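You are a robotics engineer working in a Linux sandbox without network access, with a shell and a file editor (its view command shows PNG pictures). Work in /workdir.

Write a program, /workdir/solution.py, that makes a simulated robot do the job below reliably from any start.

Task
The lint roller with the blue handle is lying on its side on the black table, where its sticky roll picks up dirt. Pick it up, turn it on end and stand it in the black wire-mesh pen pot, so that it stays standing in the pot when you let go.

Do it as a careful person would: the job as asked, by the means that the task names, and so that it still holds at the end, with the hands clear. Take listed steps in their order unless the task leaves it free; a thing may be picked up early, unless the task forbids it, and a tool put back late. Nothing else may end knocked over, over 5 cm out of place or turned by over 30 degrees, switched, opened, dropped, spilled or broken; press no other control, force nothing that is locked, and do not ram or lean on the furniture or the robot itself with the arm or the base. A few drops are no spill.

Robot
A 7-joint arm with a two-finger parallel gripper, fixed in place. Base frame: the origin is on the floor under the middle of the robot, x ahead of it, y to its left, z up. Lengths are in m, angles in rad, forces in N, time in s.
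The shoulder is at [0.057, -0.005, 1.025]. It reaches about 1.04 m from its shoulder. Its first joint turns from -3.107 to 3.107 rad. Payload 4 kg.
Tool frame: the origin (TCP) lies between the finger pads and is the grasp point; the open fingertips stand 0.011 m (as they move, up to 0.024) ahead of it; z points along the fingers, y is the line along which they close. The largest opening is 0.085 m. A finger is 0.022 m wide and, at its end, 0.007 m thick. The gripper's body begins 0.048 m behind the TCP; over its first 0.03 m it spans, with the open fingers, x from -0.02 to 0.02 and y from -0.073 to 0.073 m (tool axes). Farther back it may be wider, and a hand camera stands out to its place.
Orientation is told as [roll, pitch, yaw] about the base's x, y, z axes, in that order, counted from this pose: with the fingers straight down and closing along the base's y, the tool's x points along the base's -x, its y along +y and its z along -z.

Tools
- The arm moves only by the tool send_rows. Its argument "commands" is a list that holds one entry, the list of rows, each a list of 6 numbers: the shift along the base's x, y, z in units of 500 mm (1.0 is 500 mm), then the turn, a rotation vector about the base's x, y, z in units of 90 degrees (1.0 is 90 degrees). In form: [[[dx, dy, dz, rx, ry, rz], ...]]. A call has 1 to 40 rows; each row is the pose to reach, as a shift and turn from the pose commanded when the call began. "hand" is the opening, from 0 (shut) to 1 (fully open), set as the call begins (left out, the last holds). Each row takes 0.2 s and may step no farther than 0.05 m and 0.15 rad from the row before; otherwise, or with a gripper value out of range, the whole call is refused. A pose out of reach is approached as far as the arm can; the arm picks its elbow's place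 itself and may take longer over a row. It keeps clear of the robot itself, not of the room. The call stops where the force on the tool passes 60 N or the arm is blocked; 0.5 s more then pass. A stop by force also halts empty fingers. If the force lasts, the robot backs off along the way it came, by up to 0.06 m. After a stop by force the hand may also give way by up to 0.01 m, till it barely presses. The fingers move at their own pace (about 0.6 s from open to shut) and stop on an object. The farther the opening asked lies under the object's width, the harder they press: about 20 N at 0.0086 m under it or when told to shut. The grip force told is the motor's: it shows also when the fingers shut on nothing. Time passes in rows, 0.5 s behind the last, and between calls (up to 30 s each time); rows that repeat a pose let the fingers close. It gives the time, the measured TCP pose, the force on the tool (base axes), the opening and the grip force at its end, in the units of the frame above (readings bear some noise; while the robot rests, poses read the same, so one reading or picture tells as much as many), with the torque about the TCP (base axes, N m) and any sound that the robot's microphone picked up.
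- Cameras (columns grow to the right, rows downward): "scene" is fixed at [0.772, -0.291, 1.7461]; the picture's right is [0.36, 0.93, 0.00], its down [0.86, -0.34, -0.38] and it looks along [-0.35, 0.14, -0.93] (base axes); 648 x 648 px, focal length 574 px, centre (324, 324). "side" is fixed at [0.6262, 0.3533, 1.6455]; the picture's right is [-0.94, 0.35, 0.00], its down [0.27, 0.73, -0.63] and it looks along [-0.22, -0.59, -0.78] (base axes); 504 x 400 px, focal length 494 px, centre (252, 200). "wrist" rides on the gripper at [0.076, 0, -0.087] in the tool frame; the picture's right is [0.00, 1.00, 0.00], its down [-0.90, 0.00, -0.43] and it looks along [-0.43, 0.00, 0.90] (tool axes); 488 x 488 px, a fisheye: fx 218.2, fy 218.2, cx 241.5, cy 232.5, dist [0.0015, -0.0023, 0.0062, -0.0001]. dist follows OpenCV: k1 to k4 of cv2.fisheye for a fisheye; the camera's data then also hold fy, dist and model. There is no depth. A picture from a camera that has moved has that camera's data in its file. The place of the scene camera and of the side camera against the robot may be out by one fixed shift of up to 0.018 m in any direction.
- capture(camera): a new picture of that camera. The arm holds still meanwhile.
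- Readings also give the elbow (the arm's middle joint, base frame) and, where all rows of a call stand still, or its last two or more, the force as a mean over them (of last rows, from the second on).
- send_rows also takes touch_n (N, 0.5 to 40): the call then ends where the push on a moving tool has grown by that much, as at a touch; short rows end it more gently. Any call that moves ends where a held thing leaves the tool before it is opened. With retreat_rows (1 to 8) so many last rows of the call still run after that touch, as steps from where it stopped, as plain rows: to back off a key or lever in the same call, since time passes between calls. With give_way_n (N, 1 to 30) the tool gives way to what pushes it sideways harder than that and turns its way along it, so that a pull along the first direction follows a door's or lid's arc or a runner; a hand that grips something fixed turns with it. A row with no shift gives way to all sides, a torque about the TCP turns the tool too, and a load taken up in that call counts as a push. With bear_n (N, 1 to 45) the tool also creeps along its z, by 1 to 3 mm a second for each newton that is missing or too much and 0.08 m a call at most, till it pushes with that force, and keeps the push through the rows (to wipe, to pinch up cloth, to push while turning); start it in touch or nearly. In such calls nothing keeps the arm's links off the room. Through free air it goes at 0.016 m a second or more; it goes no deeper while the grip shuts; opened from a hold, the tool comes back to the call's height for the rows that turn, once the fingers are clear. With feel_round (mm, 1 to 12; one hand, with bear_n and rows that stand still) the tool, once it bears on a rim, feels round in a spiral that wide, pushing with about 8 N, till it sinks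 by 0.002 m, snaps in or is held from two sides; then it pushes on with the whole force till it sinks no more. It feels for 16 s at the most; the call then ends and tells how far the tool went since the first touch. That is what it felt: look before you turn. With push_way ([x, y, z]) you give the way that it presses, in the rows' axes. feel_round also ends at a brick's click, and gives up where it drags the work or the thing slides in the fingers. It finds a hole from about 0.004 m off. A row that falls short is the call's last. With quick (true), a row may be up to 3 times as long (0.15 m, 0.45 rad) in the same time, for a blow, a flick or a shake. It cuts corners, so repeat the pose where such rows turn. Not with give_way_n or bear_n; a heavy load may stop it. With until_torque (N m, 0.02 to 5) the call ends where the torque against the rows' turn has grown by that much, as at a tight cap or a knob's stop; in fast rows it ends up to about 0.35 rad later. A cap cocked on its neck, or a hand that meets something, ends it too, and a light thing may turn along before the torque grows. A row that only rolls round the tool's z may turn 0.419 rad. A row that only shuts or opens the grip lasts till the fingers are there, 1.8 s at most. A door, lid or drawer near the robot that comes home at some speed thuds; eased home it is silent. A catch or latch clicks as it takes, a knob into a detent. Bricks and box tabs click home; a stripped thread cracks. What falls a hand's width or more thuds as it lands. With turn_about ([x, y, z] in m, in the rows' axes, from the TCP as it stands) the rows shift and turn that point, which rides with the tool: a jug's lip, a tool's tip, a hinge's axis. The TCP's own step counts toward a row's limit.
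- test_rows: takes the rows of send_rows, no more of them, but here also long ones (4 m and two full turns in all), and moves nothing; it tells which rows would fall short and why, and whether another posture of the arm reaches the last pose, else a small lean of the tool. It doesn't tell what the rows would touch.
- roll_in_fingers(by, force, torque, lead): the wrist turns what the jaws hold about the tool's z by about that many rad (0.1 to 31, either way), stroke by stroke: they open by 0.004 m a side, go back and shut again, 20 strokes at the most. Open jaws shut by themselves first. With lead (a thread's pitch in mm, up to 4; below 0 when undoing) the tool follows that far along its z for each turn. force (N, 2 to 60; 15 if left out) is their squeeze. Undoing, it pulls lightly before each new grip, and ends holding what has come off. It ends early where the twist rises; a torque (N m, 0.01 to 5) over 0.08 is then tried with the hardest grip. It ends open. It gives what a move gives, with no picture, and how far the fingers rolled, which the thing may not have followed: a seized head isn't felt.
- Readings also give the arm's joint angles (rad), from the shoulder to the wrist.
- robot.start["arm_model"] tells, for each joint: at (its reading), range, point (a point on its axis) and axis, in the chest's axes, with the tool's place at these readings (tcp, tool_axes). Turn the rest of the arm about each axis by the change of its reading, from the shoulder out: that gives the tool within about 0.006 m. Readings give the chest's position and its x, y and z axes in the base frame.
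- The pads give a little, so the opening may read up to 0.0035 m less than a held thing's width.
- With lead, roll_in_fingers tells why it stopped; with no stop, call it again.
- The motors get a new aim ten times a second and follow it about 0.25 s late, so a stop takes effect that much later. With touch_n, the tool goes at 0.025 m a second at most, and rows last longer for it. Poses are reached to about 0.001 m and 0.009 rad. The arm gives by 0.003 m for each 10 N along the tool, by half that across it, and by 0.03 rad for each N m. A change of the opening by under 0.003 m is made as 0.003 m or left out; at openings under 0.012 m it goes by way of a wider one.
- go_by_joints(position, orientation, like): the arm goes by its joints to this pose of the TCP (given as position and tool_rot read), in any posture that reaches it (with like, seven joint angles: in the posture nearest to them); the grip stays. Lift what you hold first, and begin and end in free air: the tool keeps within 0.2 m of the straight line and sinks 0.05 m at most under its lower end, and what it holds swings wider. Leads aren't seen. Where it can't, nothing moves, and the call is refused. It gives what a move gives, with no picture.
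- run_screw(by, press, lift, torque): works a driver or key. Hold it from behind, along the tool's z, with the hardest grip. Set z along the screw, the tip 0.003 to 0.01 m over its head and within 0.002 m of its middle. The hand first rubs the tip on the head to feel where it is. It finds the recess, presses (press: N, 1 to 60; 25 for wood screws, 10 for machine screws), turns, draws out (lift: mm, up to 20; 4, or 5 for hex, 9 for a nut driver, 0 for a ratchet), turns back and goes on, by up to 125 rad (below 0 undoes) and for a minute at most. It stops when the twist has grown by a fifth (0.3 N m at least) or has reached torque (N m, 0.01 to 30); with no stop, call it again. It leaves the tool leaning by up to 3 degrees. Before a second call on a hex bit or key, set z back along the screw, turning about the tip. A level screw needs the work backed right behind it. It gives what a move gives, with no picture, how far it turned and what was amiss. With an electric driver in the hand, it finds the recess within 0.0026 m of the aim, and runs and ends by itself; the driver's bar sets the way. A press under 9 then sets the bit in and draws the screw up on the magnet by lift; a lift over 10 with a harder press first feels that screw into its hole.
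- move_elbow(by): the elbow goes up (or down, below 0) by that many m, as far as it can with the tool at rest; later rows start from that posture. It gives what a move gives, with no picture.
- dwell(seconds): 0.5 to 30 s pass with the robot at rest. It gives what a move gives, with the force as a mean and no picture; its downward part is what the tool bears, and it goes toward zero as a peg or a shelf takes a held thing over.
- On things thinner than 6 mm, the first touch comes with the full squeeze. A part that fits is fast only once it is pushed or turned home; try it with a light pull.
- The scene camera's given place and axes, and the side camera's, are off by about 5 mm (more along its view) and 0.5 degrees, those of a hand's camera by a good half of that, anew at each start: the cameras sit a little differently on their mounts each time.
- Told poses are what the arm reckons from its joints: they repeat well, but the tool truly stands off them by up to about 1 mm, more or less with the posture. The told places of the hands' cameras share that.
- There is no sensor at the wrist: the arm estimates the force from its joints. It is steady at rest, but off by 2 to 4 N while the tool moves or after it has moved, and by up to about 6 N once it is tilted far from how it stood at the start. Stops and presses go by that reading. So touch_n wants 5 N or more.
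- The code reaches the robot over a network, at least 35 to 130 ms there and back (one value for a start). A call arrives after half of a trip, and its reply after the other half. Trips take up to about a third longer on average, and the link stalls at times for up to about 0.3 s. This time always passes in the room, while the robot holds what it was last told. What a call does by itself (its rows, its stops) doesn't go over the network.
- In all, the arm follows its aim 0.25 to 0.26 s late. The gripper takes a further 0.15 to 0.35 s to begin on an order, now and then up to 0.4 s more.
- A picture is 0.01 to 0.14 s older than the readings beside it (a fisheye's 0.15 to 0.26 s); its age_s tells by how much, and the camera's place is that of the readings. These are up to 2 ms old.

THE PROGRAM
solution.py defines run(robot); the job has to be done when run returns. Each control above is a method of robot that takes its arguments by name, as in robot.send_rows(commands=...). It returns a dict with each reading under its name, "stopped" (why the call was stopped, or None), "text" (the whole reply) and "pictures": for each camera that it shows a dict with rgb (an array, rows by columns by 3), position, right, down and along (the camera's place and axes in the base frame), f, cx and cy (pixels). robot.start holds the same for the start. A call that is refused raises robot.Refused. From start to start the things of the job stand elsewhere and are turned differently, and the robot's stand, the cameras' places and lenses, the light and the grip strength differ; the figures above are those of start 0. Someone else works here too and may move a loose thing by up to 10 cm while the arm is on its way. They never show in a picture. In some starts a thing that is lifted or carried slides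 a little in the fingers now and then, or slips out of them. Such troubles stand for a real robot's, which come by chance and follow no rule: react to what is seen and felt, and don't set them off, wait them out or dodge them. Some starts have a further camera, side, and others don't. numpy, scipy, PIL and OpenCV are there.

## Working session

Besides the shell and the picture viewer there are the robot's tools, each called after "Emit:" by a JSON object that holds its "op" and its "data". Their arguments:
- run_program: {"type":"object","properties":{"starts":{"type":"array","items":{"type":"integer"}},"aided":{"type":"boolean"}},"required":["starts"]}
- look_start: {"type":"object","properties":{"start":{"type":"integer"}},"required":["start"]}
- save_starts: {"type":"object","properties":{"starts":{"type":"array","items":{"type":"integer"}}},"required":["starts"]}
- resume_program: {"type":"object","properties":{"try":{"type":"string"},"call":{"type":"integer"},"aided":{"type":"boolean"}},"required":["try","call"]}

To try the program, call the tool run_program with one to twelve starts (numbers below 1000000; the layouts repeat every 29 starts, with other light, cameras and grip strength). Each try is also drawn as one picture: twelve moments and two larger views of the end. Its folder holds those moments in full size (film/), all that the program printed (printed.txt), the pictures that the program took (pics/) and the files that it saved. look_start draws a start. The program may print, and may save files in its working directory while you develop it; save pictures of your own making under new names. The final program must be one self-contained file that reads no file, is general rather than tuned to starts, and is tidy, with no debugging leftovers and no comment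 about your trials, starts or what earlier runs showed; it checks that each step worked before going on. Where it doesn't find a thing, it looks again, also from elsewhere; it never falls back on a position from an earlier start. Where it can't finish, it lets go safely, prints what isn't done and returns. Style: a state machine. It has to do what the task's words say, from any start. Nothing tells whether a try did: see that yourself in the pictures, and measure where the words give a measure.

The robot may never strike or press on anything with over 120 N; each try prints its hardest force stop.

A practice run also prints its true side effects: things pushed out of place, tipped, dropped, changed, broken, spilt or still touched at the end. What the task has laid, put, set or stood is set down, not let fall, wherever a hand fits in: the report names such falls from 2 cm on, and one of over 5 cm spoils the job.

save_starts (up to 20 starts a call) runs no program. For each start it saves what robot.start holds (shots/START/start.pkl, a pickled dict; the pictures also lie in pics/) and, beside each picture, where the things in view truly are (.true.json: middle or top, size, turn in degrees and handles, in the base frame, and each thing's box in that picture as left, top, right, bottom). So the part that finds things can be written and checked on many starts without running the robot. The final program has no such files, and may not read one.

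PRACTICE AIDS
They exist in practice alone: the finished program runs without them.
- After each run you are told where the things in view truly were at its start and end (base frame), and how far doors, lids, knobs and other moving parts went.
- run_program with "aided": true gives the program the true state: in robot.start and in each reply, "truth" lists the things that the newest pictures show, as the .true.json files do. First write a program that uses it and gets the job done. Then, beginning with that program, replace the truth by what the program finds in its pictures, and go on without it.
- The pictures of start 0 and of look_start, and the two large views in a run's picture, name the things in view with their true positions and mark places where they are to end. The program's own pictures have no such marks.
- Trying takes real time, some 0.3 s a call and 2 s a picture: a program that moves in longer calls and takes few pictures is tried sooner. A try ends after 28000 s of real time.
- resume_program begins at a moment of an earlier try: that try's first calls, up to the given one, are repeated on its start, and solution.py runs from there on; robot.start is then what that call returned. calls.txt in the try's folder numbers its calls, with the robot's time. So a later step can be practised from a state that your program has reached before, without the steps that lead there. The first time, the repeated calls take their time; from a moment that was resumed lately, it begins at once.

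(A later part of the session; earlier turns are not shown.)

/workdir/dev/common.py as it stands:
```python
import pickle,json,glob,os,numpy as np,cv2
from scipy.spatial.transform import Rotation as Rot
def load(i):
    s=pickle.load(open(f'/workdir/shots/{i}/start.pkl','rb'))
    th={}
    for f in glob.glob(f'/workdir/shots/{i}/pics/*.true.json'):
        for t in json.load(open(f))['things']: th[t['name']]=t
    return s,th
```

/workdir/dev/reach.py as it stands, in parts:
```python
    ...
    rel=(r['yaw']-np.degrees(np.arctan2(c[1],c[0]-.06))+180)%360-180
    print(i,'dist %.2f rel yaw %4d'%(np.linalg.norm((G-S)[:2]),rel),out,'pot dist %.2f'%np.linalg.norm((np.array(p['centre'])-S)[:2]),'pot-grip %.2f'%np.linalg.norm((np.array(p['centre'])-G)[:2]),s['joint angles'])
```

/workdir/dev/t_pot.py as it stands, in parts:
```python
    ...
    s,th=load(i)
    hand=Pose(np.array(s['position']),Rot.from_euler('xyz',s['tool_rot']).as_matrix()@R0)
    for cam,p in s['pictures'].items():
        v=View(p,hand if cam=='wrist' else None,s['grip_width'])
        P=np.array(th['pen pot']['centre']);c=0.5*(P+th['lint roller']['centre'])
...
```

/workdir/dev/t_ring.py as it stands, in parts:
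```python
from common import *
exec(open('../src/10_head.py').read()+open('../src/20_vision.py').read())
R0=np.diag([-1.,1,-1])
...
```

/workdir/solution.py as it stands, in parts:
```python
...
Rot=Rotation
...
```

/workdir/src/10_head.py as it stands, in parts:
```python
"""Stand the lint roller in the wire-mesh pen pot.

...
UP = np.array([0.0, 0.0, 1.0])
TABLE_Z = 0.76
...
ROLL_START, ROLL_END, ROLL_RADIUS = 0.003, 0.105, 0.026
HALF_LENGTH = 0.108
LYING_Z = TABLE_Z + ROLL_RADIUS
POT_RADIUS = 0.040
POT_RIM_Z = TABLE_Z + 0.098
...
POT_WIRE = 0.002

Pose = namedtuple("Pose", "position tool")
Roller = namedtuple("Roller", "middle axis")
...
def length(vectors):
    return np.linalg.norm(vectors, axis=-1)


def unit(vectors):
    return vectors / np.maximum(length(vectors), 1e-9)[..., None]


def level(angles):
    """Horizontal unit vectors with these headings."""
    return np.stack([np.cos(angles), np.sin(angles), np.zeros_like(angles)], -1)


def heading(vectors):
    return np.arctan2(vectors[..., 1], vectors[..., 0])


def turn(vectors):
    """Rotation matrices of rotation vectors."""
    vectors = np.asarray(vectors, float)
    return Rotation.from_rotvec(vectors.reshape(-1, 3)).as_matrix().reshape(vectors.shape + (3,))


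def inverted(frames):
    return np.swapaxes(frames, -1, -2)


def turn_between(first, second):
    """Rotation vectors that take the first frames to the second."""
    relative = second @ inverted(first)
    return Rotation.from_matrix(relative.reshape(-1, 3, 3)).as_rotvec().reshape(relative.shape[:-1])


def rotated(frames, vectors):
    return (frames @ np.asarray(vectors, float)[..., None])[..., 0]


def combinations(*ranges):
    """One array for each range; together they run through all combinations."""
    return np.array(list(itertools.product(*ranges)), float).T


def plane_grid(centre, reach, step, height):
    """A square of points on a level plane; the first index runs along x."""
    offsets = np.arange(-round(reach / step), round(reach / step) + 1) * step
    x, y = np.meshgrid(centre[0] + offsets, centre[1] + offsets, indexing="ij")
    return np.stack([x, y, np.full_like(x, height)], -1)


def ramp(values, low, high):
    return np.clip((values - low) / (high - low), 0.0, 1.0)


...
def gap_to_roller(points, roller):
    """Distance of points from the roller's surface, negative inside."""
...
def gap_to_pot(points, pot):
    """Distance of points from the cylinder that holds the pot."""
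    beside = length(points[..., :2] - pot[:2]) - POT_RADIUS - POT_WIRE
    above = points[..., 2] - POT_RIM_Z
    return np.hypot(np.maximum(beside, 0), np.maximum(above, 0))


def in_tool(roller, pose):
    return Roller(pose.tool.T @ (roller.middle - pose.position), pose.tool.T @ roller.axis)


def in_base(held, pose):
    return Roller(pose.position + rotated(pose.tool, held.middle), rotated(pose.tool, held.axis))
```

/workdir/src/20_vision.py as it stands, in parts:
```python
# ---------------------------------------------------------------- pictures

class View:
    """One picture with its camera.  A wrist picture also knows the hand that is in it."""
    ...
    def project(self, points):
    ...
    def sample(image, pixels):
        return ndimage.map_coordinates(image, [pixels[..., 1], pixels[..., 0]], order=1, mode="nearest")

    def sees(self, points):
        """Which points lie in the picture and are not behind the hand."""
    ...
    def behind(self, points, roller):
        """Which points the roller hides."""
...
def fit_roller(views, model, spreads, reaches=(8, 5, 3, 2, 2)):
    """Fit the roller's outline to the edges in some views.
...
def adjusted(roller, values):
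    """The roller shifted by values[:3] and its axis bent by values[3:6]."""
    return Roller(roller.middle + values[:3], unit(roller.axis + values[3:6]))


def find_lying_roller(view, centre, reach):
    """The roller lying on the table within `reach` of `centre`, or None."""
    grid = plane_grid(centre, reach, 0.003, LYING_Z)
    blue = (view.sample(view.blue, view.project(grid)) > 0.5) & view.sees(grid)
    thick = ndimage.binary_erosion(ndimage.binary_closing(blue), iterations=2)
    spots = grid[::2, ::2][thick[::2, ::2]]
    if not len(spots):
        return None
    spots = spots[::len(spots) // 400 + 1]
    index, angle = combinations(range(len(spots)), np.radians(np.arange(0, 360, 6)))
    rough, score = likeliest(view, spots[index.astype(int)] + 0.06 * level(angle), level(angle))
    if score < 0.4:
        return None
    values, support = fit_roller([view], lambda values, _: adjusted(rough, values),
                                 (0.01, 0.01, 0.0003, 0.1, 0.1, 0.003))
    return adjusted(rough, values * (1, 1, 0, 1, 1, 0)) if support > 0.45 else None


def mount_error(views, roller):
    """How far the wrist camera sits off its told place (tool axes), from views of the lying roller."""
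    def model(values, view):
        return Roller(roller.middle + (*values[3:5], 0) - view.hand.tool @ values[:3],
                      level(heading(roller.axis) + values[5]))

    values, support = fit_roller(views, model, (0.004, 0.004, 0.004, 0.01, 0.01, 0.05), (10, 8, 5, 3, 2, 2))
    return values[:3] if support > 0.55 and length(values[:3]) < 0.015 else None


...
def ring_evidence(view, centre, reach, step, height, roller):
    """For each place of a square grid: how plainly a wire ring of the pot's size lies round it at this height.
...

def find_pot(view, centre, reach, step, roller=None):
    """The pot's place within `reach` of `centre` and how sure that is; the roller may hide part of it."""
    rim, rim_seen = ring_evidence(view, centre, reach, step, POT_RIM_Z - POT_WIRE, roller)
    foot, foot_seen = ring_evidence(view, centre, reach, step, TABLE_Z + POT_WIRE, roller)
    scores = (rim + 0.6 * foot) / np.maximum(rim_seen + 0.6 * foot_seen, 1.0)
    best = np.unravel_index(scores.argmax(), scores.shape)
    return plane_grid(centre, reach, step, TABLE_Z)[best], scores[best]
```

```bash
cd /workdir; python3 - <<'E'
s=open('src/20_vision.py').read()
old=s[s.index("    if score < 0.4:\n        return None\n    values, support = fit_roller([view], lambda values, _: adjusted(rough, values),\n                                 (0.01, 0.01, 0.0003"):s.index("def mount_error")]
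s=s.replace(old,'''    return refit_lying_roller(view, rough) if score > 0.4 else None


''')
s=s.replace('''def find_lying_roller(''','''def refit_lying_roller(view, rough):
    """The lying roller, measured exactly, if it is within a few pixels of `rough`; else None."""
    values, support = fit_roller([view], lambda values, _: adjusted(rough, values),
                                 (0.01, 0.01, 0.0003, 0.1, 0.1, 0.003))
    return adjusted(rough, values * (1, 1, 0, 1, 1, 0)) if support > 0.45 else None


def find_lying_roller(''')
old=s[s.index("def find_pot("):]
s=s.replace(old,'''def pot_match(view, centre, reach, step, roller):
    """The likeliest place of the pot within `reach` of `centre`, and its score."""
    rim, rim_seen = ring_evidence(view, centre, reach, step, POT_RIM_Z - POT_WIRE, roller)
    foot, foot_seen = ring_evidence(view, centre, reach, step, TABLE_Z + POT_WIRE, roller)
    scores = (rim + 0.6 * foot) / np.maximum(rim_seen + 0.6 * foot_seen, 1.0)
    best = np.unravel_index(scores.argmax(), scores.shape)
    return plane_grid(centre, reach, step, TABLE_Z)[best], scores[best]


def find_pot(view, centre, reach, roller=None):
    """The middle of the pot's foot within `reach` of `centre`, or None.  The roller may hide part of it."""
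    place, _ = pot_match(view, centre, reach, 0.0015, roller)
    place, score = pot_match(view, place, 0.004, 0.0005, roller)
    return place if score > 0.4 else None


# ---------------------------------------------------------------- the table

class TableMap:
    """Where the table is, where it is bare, and where the arm is known to have room."""

    REACH, STEP = 1.3, 0.01

    def __init__(self, views, roller, pot, hand):
        grid = plane_grid((0, 0), self.REACH, self.STEP, TABLE_Z)
        around = gap_to_roller(grid, roller)
        dark, other = np.zeros((2,) + around.shape, bool)
        for view in views:
            pixels = view.project(grid)
            seen = view.sees(grid) & ~self.behind_robot(view, grid, pixels, hand)
            if not (seen & (around < 0.3)).any():
                continue
            grey = view.sample(view.grey, pixels)
            usual = np.percentile(grey[seen & (around < 0.3)], 40)
            plain = (grey < max(2 * usual, 100)) & (view.sample(view.warm, pixels) < 0.6)
            dark |= seen & plain
            other |= seen & ~(plain & (grey > 0.45 * usual)) & ~view.behind(grid, roller)
        under = (around < 0.03) | (length(grid - pot) < POT_RADIUS)
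        patches, _ = ndimage.label(ndimage.binary_opening(dark, iterations=2) | under)
        top = np.isin(patches, patches[under])
        self.bare = self.depth_inside(top & ~other)
        self.top = self.depth_inside(self.hull(top))
        self.room = self.depth_inside(self.hull(top | (length(grid[..., :2]) < 0.4)))

    @staticmethod
    def behind_robot(view, grid, pixels, hand):
        """Where the robot's dark parts, the stand and the hand, could pass for the table."""
        rays = unit(grid - view.position)
        hidden = np.zeros(grid.shape[:-1], bool)
        balls = [(height * UP, 0.25) for height in np.linspace(0, 0.85, 6)]
        if view.hand is None:
            balls.append((hand.position - 0.06 * hand.tool[:, 2], 0.13))
        else:
            hidden |= pixels[..., 1] > view.picture["cy"] + 15
        for centre, radius in balls:
            ball = centre - view.position
            hidden |= ball @ ball - np.maximum(rays @ ball, 0) ** 2 < radius ** 2
        return hidden

    @staticmethod
    def hull(mask):
        corners = cv2.convexHull(np.argwhere(mask)[:, ::-1].astype(np.int32))
        return cv2.fillConvexPoly(np.zeros(mask.shape, np.uint8), corners, 1) > 0

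    def depth_inside(self, mask):
        """A function that tells how far points lie inside the mask (negative outside)."""
        depths = self.STEP * (ndimage.distance_transform_edt(mask) - ndimage.distance_transform_edt(~mask))
        return lambda points: ndimage.map_coordinates(
            depths, np.moveaxis(points[..., :2] + self.REACH, -1, 0) / self.STEP, order=1, mode="nearest")


''')
open('src/20_vision.py','w').write(s)
E
cat > src/30_plan.py <<'E'
# ---------------------------------------------------------------- kinematics

class Kinematics:
    """The arm's model, for many postures at once."""

    def __init__(self, start):
        model = start["arm_model"]
        chest, origin = np.array(start["chest axes"]).T, np.array(start["chest position"])
        self.limits = np.array(model["range"])
        self.points = np.array(model["point"]) @ chest.T + origin
        self.axes = unit(np.array(model["axis"]) @ chest.T)
        self.tcp = chest @ model["tcp"] + origin
        self.tool = Rotation.from_matrix(chest @ np.array(model["tool_axes"]).T).as_matrix()
        points, axes, pose = self.forward(-np.array([model["at"]]))
        self.points, self.axes, self.tcp, self.tool = points[0], axes[0], pose.position[0], pose.tool[0]
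        self.shoulder = np.array([*self.points[0, :2], self.points[1, 2]])
        self.upper_arm, self.forearm = np.diff(self.points[[1, 3, 5], 2])
        self.hand = self.tcp[2] - self.points[5, 2]
        self.reach = self.upper_arm + self.forearm

    def forward(self, joints):
        """The joints' points and axes, and the tool's pose."""
        rotation, shift = np.tile(np.eye(3), (len(joints), 1, 1)), np.zeros((len(joints), 3))
        points, axes = np.empty((2, len(joints), 7, 3))
        for j in range(7):
            points[:, j] = rotation @ self.points[j] + shift
            axes[:, j] = rotation @ self.axes[j]
            rotation = rotation @ turn(joints[:, j, None] * self.axes[j])
            shift = points[:, j] - rotation @ self.points[j]
        return points, axes, Pose(rotation @ self.tcp + shift, rotation @ self.tool)

    def to_wrist(self, pose):
        return pose.position - self.hand * pose.tool[..., 2] - self.shoulder

    def pulled_in(self, pose):
        """The pose, moved level toward the shoulder if the wrist would be out of reach."""
        wrist = self.to_wrist(pose)
        allowed = np.sqrt(np.maximum((self.reach - 0.015) ** 2 - wrist[..., 2] ** 2, 0))
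        excess = np.maximum(length(wrist[..., :2]) - allowed, 0)
        return Pose(pose.position - excess[..., None] * level(heading(wrist)), pose.tool)

    def inverse(self, pose, wrist_side):
        """Elbow-up postures for poses; `wrist_side` (1 or -1) is the way that the wrist bends."""
        wrist = self.to_wrist(pose)
        distance, upper, lower = length(wrist), self.upper_arm, self.forearm
        elbow = np.arccos(np.clip((distance ** 2 - upper ** 2 - lower ** 2) / (2 * upper * lower), -1, 1))
        swing = heading(wrist)
        lean = np.arccos(wrist[:, 2] / distance) - np.arctan2(lower * np.sin(elbow), upper + lower * np.cos(elbow))
        rest = inverted(turn(swing[:, None] * UP) @ turn((lean + elbow)[:, None] * (0, 1, 0))) @ pose.tool @ self.tool.T
        return np.stack([swing, lean, 0 * swing, elbow,
                         -np.arctan2(wrist_side * rest[:, 1, 2], wrist_side * rest[:, 0, 2]),
                         wrist_side * np.arccos(np.clip(rest[:, 2, 2], -1, 1)),
                         -np.arctan2(wrist_side * rest[:, 2, 1], -wrist_side * rest[:, 2, 0])], -1)

    def strain(self, joints):
        """Zero for an easy posture, more near the joints' ends, infinite at them."""
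        spare = np.minimum(joints - self.limits[:, 0], self.limits[:, 1] - joints)
        cost = 3 * (ramp(-spare, -0.4, -0.08) ** 2).sum(-1) + 3 * np.maximum(-joints[:, 1], 0)
        return np.where(spare.min(-1) < 0.08, np.inf, cost)

    def path_strain(self, joints, path):
        """The worst strain as the arm follows a path from these postures, with the least joint motion."""
        worst = np.zeros(len(joints))
        for goal in path:
            for _ in range(5):
                points, axes, pose = self.forward(joints)
                error = np.hstack([goal.position - pose.position, 0.3 * turn_between(pose.tool, goal.tool)])
                slopes = np.concatenate([np.cross(axes, pose.position[:, None] - points), 0.3 * axes], -1)
                step = (slopes @ np.linalg.solve(inverted(slopes) @ slopes + 2e-5 * np.eye(6), error[..., None]))[..., 0]
                joints = joints + step / np.maximum(length(step) / 0.4, 1)[:, None]
            worst = np.maximum(worst, np.where(length(error) < 0.003, self.strain(joints), np.inf))
        return worst


# ---------------------------------------------------------------- planning

# The hand and wrist as balls: x, y, z in the tool frame, and radius.
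HAND_BALLS = np.array([(0, side * y, z, radius) for side in (-1, 1) for y, z, radius in
                       ((0.027, 0.008, 0.016), (0.034, -0.025, 0.022), (0.042, -0.068, 0.028))]
                      + [(0, 0, -0.125, 0.045), (-0.045, 0, -0.106, 0.028), (0.083, 0, -0.104, 0.026),
                         (0.055, -0.025, -0.157, 0.03), (0.055, 0.025, -0.157, 0.03),
                         (0, 0, -0.19, 0.046), (0, 0, -0.25, 0.046), (0, 0, -0.31, 0.06)])
GRASP_OPENING = 0.042
NECK = -0.027
BEST_LEAN = np.radians(35)
RELAY_LIFT = 0.018
CARRY_CLEARANCE = 0.025
LOOK_STANDOFF = 0.06
WITHDRAWAL = 0.11

# A way to take the handle: `lean` points the fingers toward the roll, `bank` rolls the hand about
# the roller, and `facing` is 1 with the camera on the roll's side, -1 with it on the handle's.
Grip = namedtuple("Grip", "lean bank facing")
Grasp = namedtuple("Grasp", "grip joints for_pot")


def chosen(group, index):
    return type(group)(*(member[index] for member in group))


def raised(pose, height):
    return Pose(pose.position + np.asarray(height)[..., None] * UP, pose.tool)


def backed(pose, distance):
    return Pose(pose.position - distance * pose.tool[..., 2], pose.tool)


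def grip_place(grip):
    """The station to grip and how far the TCP stays short of the axis, to clear the roll and the table."""
    cos, sin = np.cos(grip.lean), np.abs(np.sin(grip.lean))
    station = np.where(grip.lean >= 0, NECK - 0.005 * sin,
                       np.minimum(NECK, ROLL_START - 0.002 - (0.025 * sin + 0.02) / cos))
    short = np.where(grip.lean >= 0, 0.002, np.maximum(0.002, (0.029 + 0.02 * sin) / cos - 0.048))
    for opening, tip in ((GRASP_OPENING, 0.022), (0.022, 0.024)):
        depth = (ROLL_RADIUS - 0.0035 - (opening / 2 + 0.009) * np.abs(np.sin(grip.bank))) / np.cos(grip.bank)
        short = np.maximum(short, tip - (depth - 0.011 * sin) / cos)
    return station, short


def grasp_pose(roller, grip):
    lean, bank, facing = (np.asarray(value)[..., None] for value in grip)
    down = np.sin(bank) * np.cross(UP, roller.axis) - np.cos(bank) * UP
    z = np.sin(lean) * roller.axis + np.cos(lean) * down
    x = facing * (np.cos(lean) * roller.axis - np.sin(lean) * down)
    station, short = (np.asarray(value)[..., None] for value in grip_place(grip))
    return Pose(roller.middle + station * roller.axis - short * z, np.stack([x, np.cross(z, x), z], -1))


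def upright_pose(held, foot, bearing):
    """The pose in which the held roller stands upright on `foot`, with the hand pointing along `bearing`."""
    side = unit((0, 1, 0) - held.axis[1] * held.axis)
    ahead = level(bearing)
    down = np.broadcast_to(-UP, ahead.shape)
    tool = np.stack([down, np.cross(ahead, down), ahead], -1) @ np.array([held.axis, side, np.cross(held.axis, side)])
    return Pose(foot - rotated(tool, held.middle + HALF_LENGTH * held.axis), tool)


def spine(roller):
    """Points along the roller's axis, on a new last-but-one index."""
    stations = np.linspace(-HALF_LENGTH, HALF_LENGTH, 7)[:, None]
    return roller.middle[..., None, :] + stations * roller.axis[..., None, :]


def shortfall(gaps, wanted, least):
    """A cost that grows from 0 as a gap falls under `wanted`, and is infinite under `least`."""
    return np.where(gaps < least, np.inf, 3 * ramp(-gaps, -wanted, -least) ** 2)


class Planner:
    """Chooses poses and postures that the arm can reach with room to spare."""

    def __init__(self, kinematics):
        self.kinematics = kinematics
        self.table = None
        self.pot, self.pot_doubt = None, 0.0

    def crowding(self, path, mind_pot=True):
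        """The cost of the hand's nearness to the pot, the robot's stand and the edge of the known room."""
        worst = 0.0
        for pose in path:
            balls, radii = pose.position[:, None] + HAND_BALLS[:, :3] @ inverted(pose.tool), HAND_BALLS[:, 3]
            stand = np.hypot(length(balls[..., :2] - self.kinematics.shoulder[:2]), np.maximum(balls[..., 2] - 1.0, 0))
            cost = shortfall((stand - radii).min(1), 0.22, 0.12)
            if self.table is not None:
                cost += 40 * np.maximum(0.13 - (self.table.room(balls) - radii).min(1), 0)
            if mind_pot and self.pot is not None:
                cost += shortfall((gap_to_pot(balls, self.pot) - radii).min(1) - self.pot_doubt, 0.035, 0.003)
            worst = np.maximum(worst, cost)
        return worst

    def hover_pose(self, grasp):
        return self.kinematics.pulled_in(raised(backed(grasp, 0.1), 0.09))

    def descent(self, grasp):
        """The way from hovering to the grasp and a little up again."""
        hover, ready = self.hover_pose(grasp), backed(grasp, 0.045)
        between = Pose((hover.position + ready.position) / 2, grasp.tool)
        return [hover, between, ready, grasp, raised(grasp, RELAY_LIFT)]

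    def grasp_costs(self, rollers, grips, wrist_sides):
        """The cost of each grasp, and the posture to hover in before it."""
        kinematics = self.kinematics
        grasps = grasp_pose(rollers, grips)
        path = self.descent(grasps)
        joints = kinematics.inverse(path[0], wrist_sides)
        costs = self.crowding(path) + kinematics.strain(joints)
        costs[length(kinematics.to_wrist(grasps)) > kinematics.reach - 0.01] = np.inf
        left = np.isfinite(costs)
        if left.any():
            costs[left] += kinematics.path_strain(joints[left], [chosen(pose, left) for pose in path])
        return costs, joints

    def grasps(self, roller, joints_now):
        """Ways to take the lying roller, the best first; those that suit standing it in the pot lead."""
        lean, bank, facing, wrist_side = combinations(np.radians(np.arange(-45, 41, 5)),
                                                      np.radians(np.arange(-45, 46, 5)), (1, -1), (1, -1))
        grips = Grip(lean, bank, facing)
        station, short = grip_place(grips)
        costs, joints = self.grasp_costs(roller, grips, wrist_side)
        camera_low = facing * lean < np.radians(-21)
        shallow = short + 0.011 * np.abs(np.tan(lean)) > 0.0245
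        costs[camera_low | shallow] = np.inf
        for_pot = (facing > 0) & (lean > np.radians(24)) & (np.abs(bank) < np.radians(26)) & (costs < 4)
        costs += 0.15 * np.abs(joints - joints_now).max(1) + 4 * np.abs(bank)
        costs += np.where(for_pot, 8 * np.abs(lean - BEST_LEAN), 100 + 2 * np.abs(lean) + 150 * (NECK - station))
        return [Grasp(chosen(grips, i), joints[i], for_pot[i]) for i in np.argsort(costs) if np.isfinite(costs[i])]

    def relays(self, roller, grip, joints_now):
        """Paths that lay the gripped roller down where it can be taken for the pot, the best first."""
        neck = roller.middle + NECK * roller.axis
        offsets = np.arange(-0.36, 0.37, 0.04)
        x, y, swing = combinations(offsets, offsets, np.radians(np.arange(-180, 181, 15)))
        shift = np.stack([x, y, 0 * x], -1)

        def laid(share, index):
            axis = level(heading(roller.axis) + share * swing[index])
            return Roller(neck + share * shift[index] - NECK * axis, axis)

        goals = laid(1.0, slice(None))
        costs = 5 * length(shift) + 0.6 * np.abs(swing)
        costs += shortfall(self.table.bare(spine(goals)).min(1), 0.08, 0.035)
        costs += shortfall(self.table.top(spine(goals)).min(1), 0.16, 0.08)
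        costs += shortfall(gap_to_pot(spine(goals), self.pot).min(1), 0.16, 0.07)
        index = np.flatnonzero(np.isfinite(costs))
        if len(index):
            best = Grip(*np.tile([[BEST_LEAN], [0.0], [1.0]], len(index)))
            costs[index] += 2 * np.minimum(*(self.grasp_costs(laid(1.0, index), best, side)[0] for side in (1, -1)))
        index = np.argsort(costs)[:min(np.isfinite(costs).sum(), 300)]
        if not len(index):
            return []
        costs, path = costs[index], []
        for share in np.linspace(0, 1, 13):
            carried = laid(share, index)
            path.append(raised(grasp_pose(carried, grip._replace(bank=grip.bank * (1 - share))), RELAY_LIFT))
            if share > 0.2:
                costs += shortfall(gap_to_pot(spine(carried), self.pot).min(1) - self.pot_doubt, 0.08, 0.035) / 3
        path.append(raised(path[-1], 0.001 - RELAY_LIFT))
        whole = path + [backed(path[-1], 0.05), self.hover_pose(path[-1])]
        costs += self.crowding(whole) + self.kinematics.path_strain(np.tile(joints_now, (len(index), 1)), whole)
        return [[chosen(pose, i) for pose in path] for i in np.argsort(costs)[:8] if np.isfinite(costs[i])]

    def look_pose(self, held, bearing, standoff):
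        """Upright, higher than the pot and short of it, so that the wrist camera sees both."""
        foot = self.pot + (POT_RIM_Z + CARRY_CLEARANCE - TABLE_Z) * UP - standoff * level(bearing)
        return upright_pose(held, foot, bearing)

    def carries(self, held, joints_now, standoff):
        """Bearings from which to stand the roller in the pot, each with the path there, the best first."""
        kinematics = self.kinematics
        bearing, wrist_side = combinations(np.radians(np.arange(0, 360, 10)), (1, -1))
        look = self.look_pose(held, bearing, standoff)
        down = upright_pose(held, self.pot, bearing)
        rest = [look, self.look_pose(held, bearing, 0.0), down, backed(down, WITHDRAWAL)]
        joints = kinematics.inverse(look, wrist_side)
        costs = kinematics.path_strain(joints, rest) + self.crowding(rest, mind_pot=False)
        costs += 0.4 * np.abs(joints - joints_now).max(1)
        path, margin = [], np.inf
        for share in np.linspace(0, 1, 13)[1:-1]:
            pose = kinematics.forward(joints_now + share * (joints - joints_now))[2]
            roller = in_base(held, pose)
            lowest = spine(roller)[..., 2].min(1) - ROLL_RADIUS * length(roller.axis[:, :2])
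            path.append(kinematics.pulled_in(raised(pose, np.maximum(POT_RIM_Z + CARRY_CLEARANCE - lowest, 0))))
            margin = np.minimum(margin, self.table.top(roller.middle))
        path.append(look)
        costs += 20 * np.maximum(0.15 - np.minimum(margin, self.table.top(in_base(held, look).middle)), 0)
        costs += self.crowding(path) + kinematics.path_strain(np.tile(joints_now, (len(joints), 1)), path)
        return [(bearing[i], [chosen(pose, i) for pose in path]) for i in np.argsort(costs)[:12] if np.isfinite(costs[i])]

    def lookouts(self, place, joints_now):
        """Poses with postures from which the wrist camera has a clear view of a place, the best first."""
        bearing, wrist_side = combinations(np.radians(np.arange(0, 360, 20)), (1, -1))
        ahead = level(bearing)
        above = Roller(np.append(place[:2], TABLE_Z + 0.3) - 0.08 * ahead, ahead)
        poses = grasp_pose(above, Grip(np.radians(30), 0.0, 1.0))
        pulled = self.kinematics.pulled_in(poses)
        joints = self.kinematics.inverse(pulled, wrist_side)
        costs = self.kinematics.strain(joints) + self.crowding([pulled]) + 10 * length(pulled.position - poses.position)
        costs += 0.3 * np.abs(joints - joints_now).max(1)
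        return [(chosen(pulled, i), joints[i]) for i in np.argsort(costs)[:4] if np.isfinite(costs[i])]


E
cat > dev/t_plan.py <<'E'
from common import *
import sys,time
exec(open('../src/10_head.py').read()+open('../src/20_vision.py').read()+open('../src/30_plan.py').read())
np.set_printoptions(precision=2,suppress=True,linewidth=200)
R0=np.diag([-1.,1,-1])
ims=[]
for i in range(int(sys.argv[1]),int(sys.argv[2])):
    s,th=load(i);t=time.time()
    hand=Pose(np.array(s['position']),Rot.from_euler('xyz',s['tool_rot']).as_matrix()@R0)
    views=[View(p,hand if cam=='wrist' else None,s['grip_width']) for cam,p in s['pictures'].items() if cam!='side']
    tr=th['lint roller'];r=Roller(np.array(tr['centre']),level(np.radians(tr['yaw'])));P=np.array(th['pen pot']['centre']);P[2]=TABLE_Z
    K=Kinematics(s);pl=Planner(K);pl.table=TableMap(views,r,P,hand);pl.pot=P;pl.pot_doubt=0.005
    g=plane_grid((0.5,-0.0) if i%29!=1 else (0,-0.5),0.8,0.005,TABLE_Z)[::-1,::-1]
    im=np.zeros(g.shape,'u1')
    for v in views[::-1]:
        m=v.sees(g);uv=v.project(g).astype('f4');im[m]=cv2.remap(v.picture['rgb'],uv[...,0],uv[...,1],1)[m]
    im=im[:,:,::-1].copy()
    for f,c in((pl.table.bare,(0,255,0)),(pl.table.top,(0,255,255)),(pl.table.room,(0,0,255))):
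        cv2.drawContours(im,cv2.findContours((f(g)>0).astype('u1'),cv2.RETR_LIST,1)[0],-1,c,1)
    px=lambda p:(int((g[0,0,1]-p[1])/0.005),int((g[0,0,0]-p[0])/0.005))
    q=np.array(s['joint angles']);out='%2d '%i
    for rnd in range(2):
        gs=pl.grasps(r,q)
        if not gs: out+='NO GRASP';break
        G=gs[0];out+='[%s lean %.0f bank %.0f face %d short %.0f]'%('pot' if G.for_pot else 'rel',*np.degrees(G.grip[:2]),G.grip.facing,1000*grip_place(G.grip)[1])
        gp=grasp_pose(r,G.grip);side=np.sign(G.joints[5]);
        cv2.line(im,px(gp.position),px(K.to_wrist(gp)+K.shoulder),(255,0,255),1)
        if G.for_pot:
            up=K.pulled_in(raised(gp,0.125));q=K.inverse(chosen(up,None),side)[0]
            if abs(q[5])<0.5: q=G.joints
            held=in_tool(r,gp);cs=pl.carries(held,q,LOOK_STANDOFF)
            if not cs: out+='NO CARRY';break
            b,path=cs[0];out+=' bearing %.0f'%((np.degrees(b-heading(P-K.shoulder))+180)%360-180)
            for p in path: cv2.circle(im,px(in_base(held,p).middle),1,(255,255,0),-1);cv2.circle(im,px(K.to_wrist(p)+K.shoulder),1,(255,0,255),-1)
            out+=' q %s maxz %.2f'%(K.inverse(chosen(path[-1],None),1)[0],max(p.position[2] for p in path))
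            break
        q=K.inverse(chosen(gp,None),side)[0]
        rs=pl.relays(r,G.grip,q)
        if not rs: out+='NO RELAY';break
        held=in_tool(r,gp);r2=in_base(held,rs[0][-1]);out+=' move %.2f swing %.0f '%(length(r2.middle-r.middle),np.degrees(np.arccos(r2.axis@r.axis)))
        r=Roller(np.append(r2.middle[:2],LYING_Z),level(heading(r2.axis)));cv2.arrowedLine(im,px(r.middle-.108*r.axis),px(r.middle+.108*r.axis),(255,255,255),2)
    print(out,'%.1fs'%(time.time()-t));cv2.putText(im,str(i),(5,20),0,0.7,(0,255,255),2);ims.append(im)
while len(ims)%5: ims.append(0*ims[0])
cv2.imwrite(sys.argv[3],np.vstack([np.hstack(ims[k:k+5]) for k in range(0,len(ims),5)]))
E
cd dev; export OMP_NUM_THREADS=1; python3 t_plan.py 0 15 ../v/a.png > /tmp/a.txt 2>&1 & python3 t_plan.py 15 29 ../v/b.png > /tmp/b.txt 2>&1; wait; cat /tmp/a.txt /tmp/b.txt
```

```text
 0 [pot lean 35 bank 0 face 1 short 4] bearing 62 q [-0.9   0.35 -0.    2.   -0.89  1.39 -0.74] maxz 1.03 0.2s
 1 [pot lean 35 bank 15 face 1 short 11] bearing 43 q [-1.99  0.29 -0.    2.08 -1.17  1.08 -0.91] maxz 1.03 0.2s
 2 [rel lean -15 bank 0 face -1 short 4] move 0.14 swing 60 [pot lean 35 bank 0 face 1 short 4] bearing -50 q [0.77 0.47 0.   1.79 1.12 1.13 1.02] maxz 1.03 0.6s
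 3 [pot lean 35 bank -25 face 1 short 16] bearing 76 q [-0.14  0.41 -0.    1.87 -0.7   1.58 -0.65] maxz 1.03 0.2s
 4 [pot lean 35 bank -25 face 1 short 16] bearing 71 q [-0.76  0.74 -0.    1.24 -0.92  1.51 -1.1 ] maxz 1.03 0.2s
 5 [rel lean -15 bank 35 face 1 short 18] move 0.25 swing 90 [pot lean 35 bank 0 face 1 short 4] bearing 37 q [-0.65  0.38 -0.    1.94 -1.31  0.9  -1.04] maxz 1.03 0.5s
 6 [pot lean 35 bank 0 face 1 short 4] bearing -45 q [0.35 0.4  0.   1.9  1.18 1.06 0.99] maxz 1.03 0.2s
 7 [rel lean 0 bank -20 face -1 short 9] move 0.19 swing 15 [pot lean 35 bank 0 face 1 short 4] bearing 71 q [-0.95  0.48 -0.    1.76 -0.85  1.48 -0.8 ] maxz 1.03 0.5s
 8 [rel lean 0 bank 20 face 1 short 9] move 0.16 swing 60 [pot lean 35 bank 0 face 1 short 4] bearing 76 q [-0.8   0.87 -0.    1.   -0.91  1.62 -1.16] maxz 1.03 0.5s
 9 [pot lean 35 bank 0 face 1 short 4] bearing 50 q [-0.87  0.36 -0.    1.98 -1.1   1.16 -0.9 ] maxz 1.03 0.2s
10 [rel lean 0 bank 0 face 1 short 2] move 0.16 swing 30 [pot lean 35 bank 0 face 1 short 4] bearing -76 q [0.5  0.51 0.   1.71 0.8  1.53 0.77] maxz 1.03 0.5s
11 [rel lean -15 bank 10 face 1 short 7] move 0.15 swing 45 [pot lean 35 bank 0 face 1 short 4] bearing -72 q [0.54 0.56 0.   1.63 0.88 1.48 0.87] maxz 1.03 0.5s
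12 [rel lean -15 bank 0 face -1 short 4] move 0.19 swing 45 [pot lean 35 bank 0 face 1 short 4] bearing 37 q [-0.54  0.29 -0.    2.08 -1.31  0.93 -0.96] maxz 1.03 0.5s
13 [pot lean 35 bank 0 face 1 short 4] bearing -61 q [0.75 0.66 0.   1.43 1.01 1.32 1.11] maxz 1.03 0.2s
14 [pot lean 35 bank 0 face 1 short 4] bearing 57 q [-1.15  0.32 -0.    2.04 -0.95  1.32 -0.78] maxz 1.03 0.2s
15 [pot lean 35 bank -15 face 1 short 11] bearing 72 q [-0.14  0.34 -0.    1.99 -0.7   1.54 -0.61] maxz 1.03 0.2s
16 [rel lean -15 bank 0 face -1 short 4] move 0.20 swing 90 [pot lean 35 bank 0 face 1 short 4] bearing 71 q [-0.23  0.72 -0.    1.31 -0.93  1.49 -1.07] maxz 1.03 0.5s
17 [pot lean 35 bank 20 face 1 short 14] bearing -79 q [0.71 0.55 0.   1.63 0.78 1.59 0.79] maxz 1.03 0.2s
18 [pot lean 35 bank -5 face 1 short 6] bearing 74 q [-0.77  0.54 -0.    1.65 -0.85  1.51 -0.84] maxz 1.03 0.2s
19 [rel lean -5 bank 0 face 1 short 2] move 0.23 swing 45 [pot lean 35 bank 0 face 1 short 4] bearing 75 q [-0.73  0.63 -0.    1.49 -0.86  1.53 -0.91] maxz 1.03 0.5s
20 [rel lean -15 bank -15 face 1 short 9] move 0.31 swing 30 [pot lean 35 bank 0 face 1 short 4] bearing -51 q [0.36 0.59 0.   1.57 1.11 1.13 1.14] maxz 1.03 0.5s
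21 [rel lean -15 bank 0 face -1 short 4] move 0.22 swing 60 [pot lean 35 bank 0 face 1 short 4] bearing -81 q [0.54 0.58 0.   1.58 0.78 1.6  0.79] maxz 1.03 0.5s
22 [rel lean 0 bank 20 face 1 short 9] move 0.22 swing 15 [pot lean 35 bank 0 face 1 short 4] bearing 72 q [-0.65  0.66 -0.    1.43 -0.9   1.49 -0.98] maxz 1.03 0.5s
23 [pot lean 35 bank 0 face 1 short 4] bearing 32 q [-0.07  0.48 -0.    1.77 -1.36  0.75 -1.19] maxz 1.03 0.2s
24 [rel lean -15 bank 0 face -1 short 4] move 0.20 swing 75 [pot lean 35 bank 0 face 1 short 4] bearing -83 q [0.97 0.53 0.   1.68 0.73 1.61 0.71] maxz 1.03 0.6s
25 [pot lean 35 bank -15 face 1 short 11] bearing 53 q [-0.46  0.36 -0.    1.96 -1.04  1.24 -0.88] maxz 1.03 0.2s
26 [pot lean 35 bank 0 face 1 short 4] bearing 62 q [-0.84  0.55 -0.    1.64 -0.99  1.33 -0.98] maxz 1.03 0.2s
27 [rel lean -15 bank 5 face -1 short 5] move 0.27 swing 30 [pot lean 35 bank 5 face 1 short 6] bearing -71 q [0.4  0.74 0.   1.27 0.93 1.49 1.09] maxz 1.03 0.5s
28 [rel lean -15 bank 0 face 1 short 4] move 0.18 swing 75 [pot lean 35 bank 0 face 1 short 4] bearing -56 q [0.63 0.43 0.   1.86 1.03 1.26 0.91] maxz 1.03 0.5s
```

```bash
cd /workdir && ls -la . src dev runs && cat src/10_head.py
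```

```text
.:
total 56
drwxr-xr-x  9 agent agent 4096 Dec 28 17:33 .
drwxr-xr-x 22 root  root  4096 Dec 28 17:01 ..
-rw-r--r--  1 agent agent  621 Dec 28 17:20 crops.py
drwxr-xr-x  2 agent agent 4096 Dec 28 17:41 dev
-rw-r--r--  1 agent agent  539 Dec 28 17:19 mont.py
drwxr-xr-x  2 agent agent 4096 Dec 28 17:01 pics
drwxr-xr-x  7 agent agent 4096 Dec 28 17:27 runs
drwxr-xr-x 42 agent agent 4096 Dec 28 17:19 shots
-rw-r--r--  1 agent agent 6082 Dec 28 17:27 solution.py
drwxr-xr-x  2 agent agent 4096 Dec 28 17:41 src
drwxr-xr-x  3 agent agent 4096 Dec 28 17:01 start0
-rw-r--r--  1 agent agent  585 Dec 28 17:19 summ.py
drwxr-xr-x  2 agent agent 4096 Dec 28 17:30 v

dev:
total 56
drwxr-xr-x 2 agent agent 4096 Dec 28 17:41 .
drwxr-xr-x 9 agent agent 4096 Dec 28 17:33 ..
-rw-r--r-- 1 agent agent  323 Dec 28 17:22 common.py
-rw-r--r-- 1 agent agent  974 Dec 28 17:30 handview.py
-rw-r--r-- 1 agent agent  716 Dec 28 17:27 inhand.py
-rw-r--r-- 1 agent agent 2830 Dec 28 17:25 kin.py
-rw-r--r-- 1 agent agent 1441 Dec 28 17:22 ortho.py
-rw-r--r-- 1 agent agent 1084 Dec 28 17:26 prof.py
-rw-r--r-- 1 agent agent  961 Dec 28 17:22 reach.py
-rw-r--r-- 1 agent agent 3027 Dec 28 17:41 t_plan.py
-rw-r--r-- 1 agent agent 1204 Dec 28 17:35 t_pot.py
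-rw-r--r-- 1 agent agent  606 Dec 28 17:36 t_ring.py
-rw-r--r-- 1 agent agent  958 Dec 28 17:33 t_start.py
-rw-r--r-- 1 agent agent  586 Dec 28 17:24 tile.py

runs:
total 28
drwxr-xr-x 7 agent agent 4096 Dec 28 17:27 .
drwxr-xr-x 9 agent agent 4096 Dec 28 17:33 ..
drwxr-xr-x 4 agent agent 4096 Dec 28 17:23 003_start9
drwxr-xr-x 4 agent agent 4096 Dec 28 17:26 004_start14
drwxr-xr-x 4 agent agent 4096 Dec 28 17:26 004_start9
drwxr-xr-x 4 agent agent 4096 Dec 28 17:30 005_start26
drwxr-xr-x 4 agent agent 4096 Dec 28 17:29 005_start9

src:
total 52
drwxr-xr-x 2 agent agent  4096 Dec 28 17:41 .
drwxr-xr-x 9 agent agent  4096 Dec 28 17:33 ..
-rw-r--r-- 1 agent agent  4233 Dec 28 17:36 10_head.py
-rw-r--r-- 1 agent agent 17769 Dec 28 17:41 20_vision.py
-rw-r--r-- 1 agent agent 15700 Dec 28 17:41 30_plan.py
"""Stand the lint roller in the wire-mesh pen pot.

The roller is taken by the neck of its handle, turned on end and set down on the
end cap of its roll.  Where it lies so that the arm cannot take it that way, it
is first laid down again nearer and better turned.  The fixed cameras give rough
places; all that needs care is measured with the wrist camera.

Lengths are in m and angles in rad.  A tool frame is a 3 x 3 matrix whose columns
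are the tool's axes.  A roller's axis points from the handle to the roll, and a
station is a distance along that axis from the roller's middle.
"""
import itertools
from collections import namedtuple

import cv2
import numpy as np
from scipy import ndimage
from scipy.signal import fftconvolve
from scipy.spatial.transform import Rotation

UP = np.array([0.0, 0.0, 1.0])
TABLE_Z = 0.76

HANDLE_STATIONS = (-0.108, -0.072, -0.022, 0.0)
HANDLE_RADII = (0.0102, 0.0135, 0.0100, 0.0145)
ROLL_START, ROLL_END, ROLL_RADIUS = 0.003, 0.105, 0.026
HALF_LENGTH = 0.108
LYING_Z = TABLE_Z + ROLL_RADIUS

POT_RADIUS = 0.040
POT_RIM_Z = TABLE_Z + 0.098
POT_FLOOR_Z = TABLE_Z + 0.004
POT_WIRE = 0.002

Pose = namedtuple("Pose", "position tool")
Roller = namedtuple("Roller", "middle axis")


# ---------------------------------------------------------------- geometry

def length(vectors):
    return np.linalg.norm(vectors, axis=-1)


def unit(vectors):
    return vectors / np.maximum(length(vectors), 1e-9)[..., None]


def level(angles):
    """Horizontal unit vectors with these headings."""
    return np.stack([np.cos(angles), np.sin(angles), np.zeros_like(angles)], -1)


def heading(vectors):
    return np.arctan2(vectors[..., 1], vectors[..., 0])


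def turn(vectors):
    """Rotation matrices of rotation vectors."""
    vectors = np.asarray(vectors, float)
    return Rotation.from_rotvec(vectors.reshape(-1, 3)).as_matrix().reshape(vectors.shape + (3,))


def inverted(frames):
    return np.swapaxes(frames, -1, -2)


def turn_between(first, second):
    """Rotation vectors that take the first frames to the second."""
    relative = second @ inverted(first)
    return Rotation.from_matrix(relative.reshape(-1, 3, 3)).as_rotvec().reshape(relative.shape[:-1])


def rotated(frames, vectors):
    return (frames @ np.asarray(vectors, float)[..., None])[..., 0]


def combinations(*ranges):
    """One array for each range; together they run through all combinations."""
    return np.array(list(itertools.product(*ranges)), float).T


def plane_grid(centre, reach, step, height):
    """A square of points on a level plane; the first index runs along x."""
    offsets = np.arange(-round(reach / step), round(reach / step) + 1) * step
    x, y = np.meshgrid(centre[0] + offsets, centre[1] + offsets, indexing="ij")
    return np.stack([x, y, np.full_like(x, height)], -1)


def ramp(values, low, high):
    return np.clip((values - low) / (high - low), 0.0, 1.0)


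def roller_radius(stations):
    return np.where(stations < ROLL_START, np.interp(stations, HANDLE_STATIONS, HANDLE_RADII), ROLL_RADIUS)


def gap_to_roller(points, roller):
    """Distance of points from the roller's surface, negative inside."""
    offsets = points - roller.middle
    along = (offsets * roller.axis).sum(-1)
    across = length(offsets - along[..., None] * roller.axis)
    gaps = []
    for start, end, radius in ((-HALF_LENGTH, ROLL_START, np.interp(along, HANDLE_STATIONS, HANDLE_RADII)),
                               (ROLL_START, HALF_LENGTH, ROLL_RADIUS)):
        past, beside = np.maximum(start - along, along - end), across - radius
        gaps.append(np.hypot(np.maximum(past, 0), np.maximum(beside, 0)) + np.minimum(np.maximum(past, beside), 0))
    return np.minimum(*gaps)


def gap_to_pot(points, pot):
    """Distance of points from the cylinder that holds the pot."""
    beside = length(points[..., :2] - pot[:2]) - POT_RADIUS - POT_WIRE
    above = points[..., 2] - POT_RIM_Z
    return np.hypot(np.maximum(beside, 0), np.maximum(above, 0))


def in_tool(roller, pose):
    return Roller(pose.tool.T @ (roller.middle - pose.position), pose.tool.T @ roller.axis)


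def in_base(held, pose):
    return Roller(pose.position + rotated(pose.tool, held.middle), rotated(pose.tool, held.axis))
```

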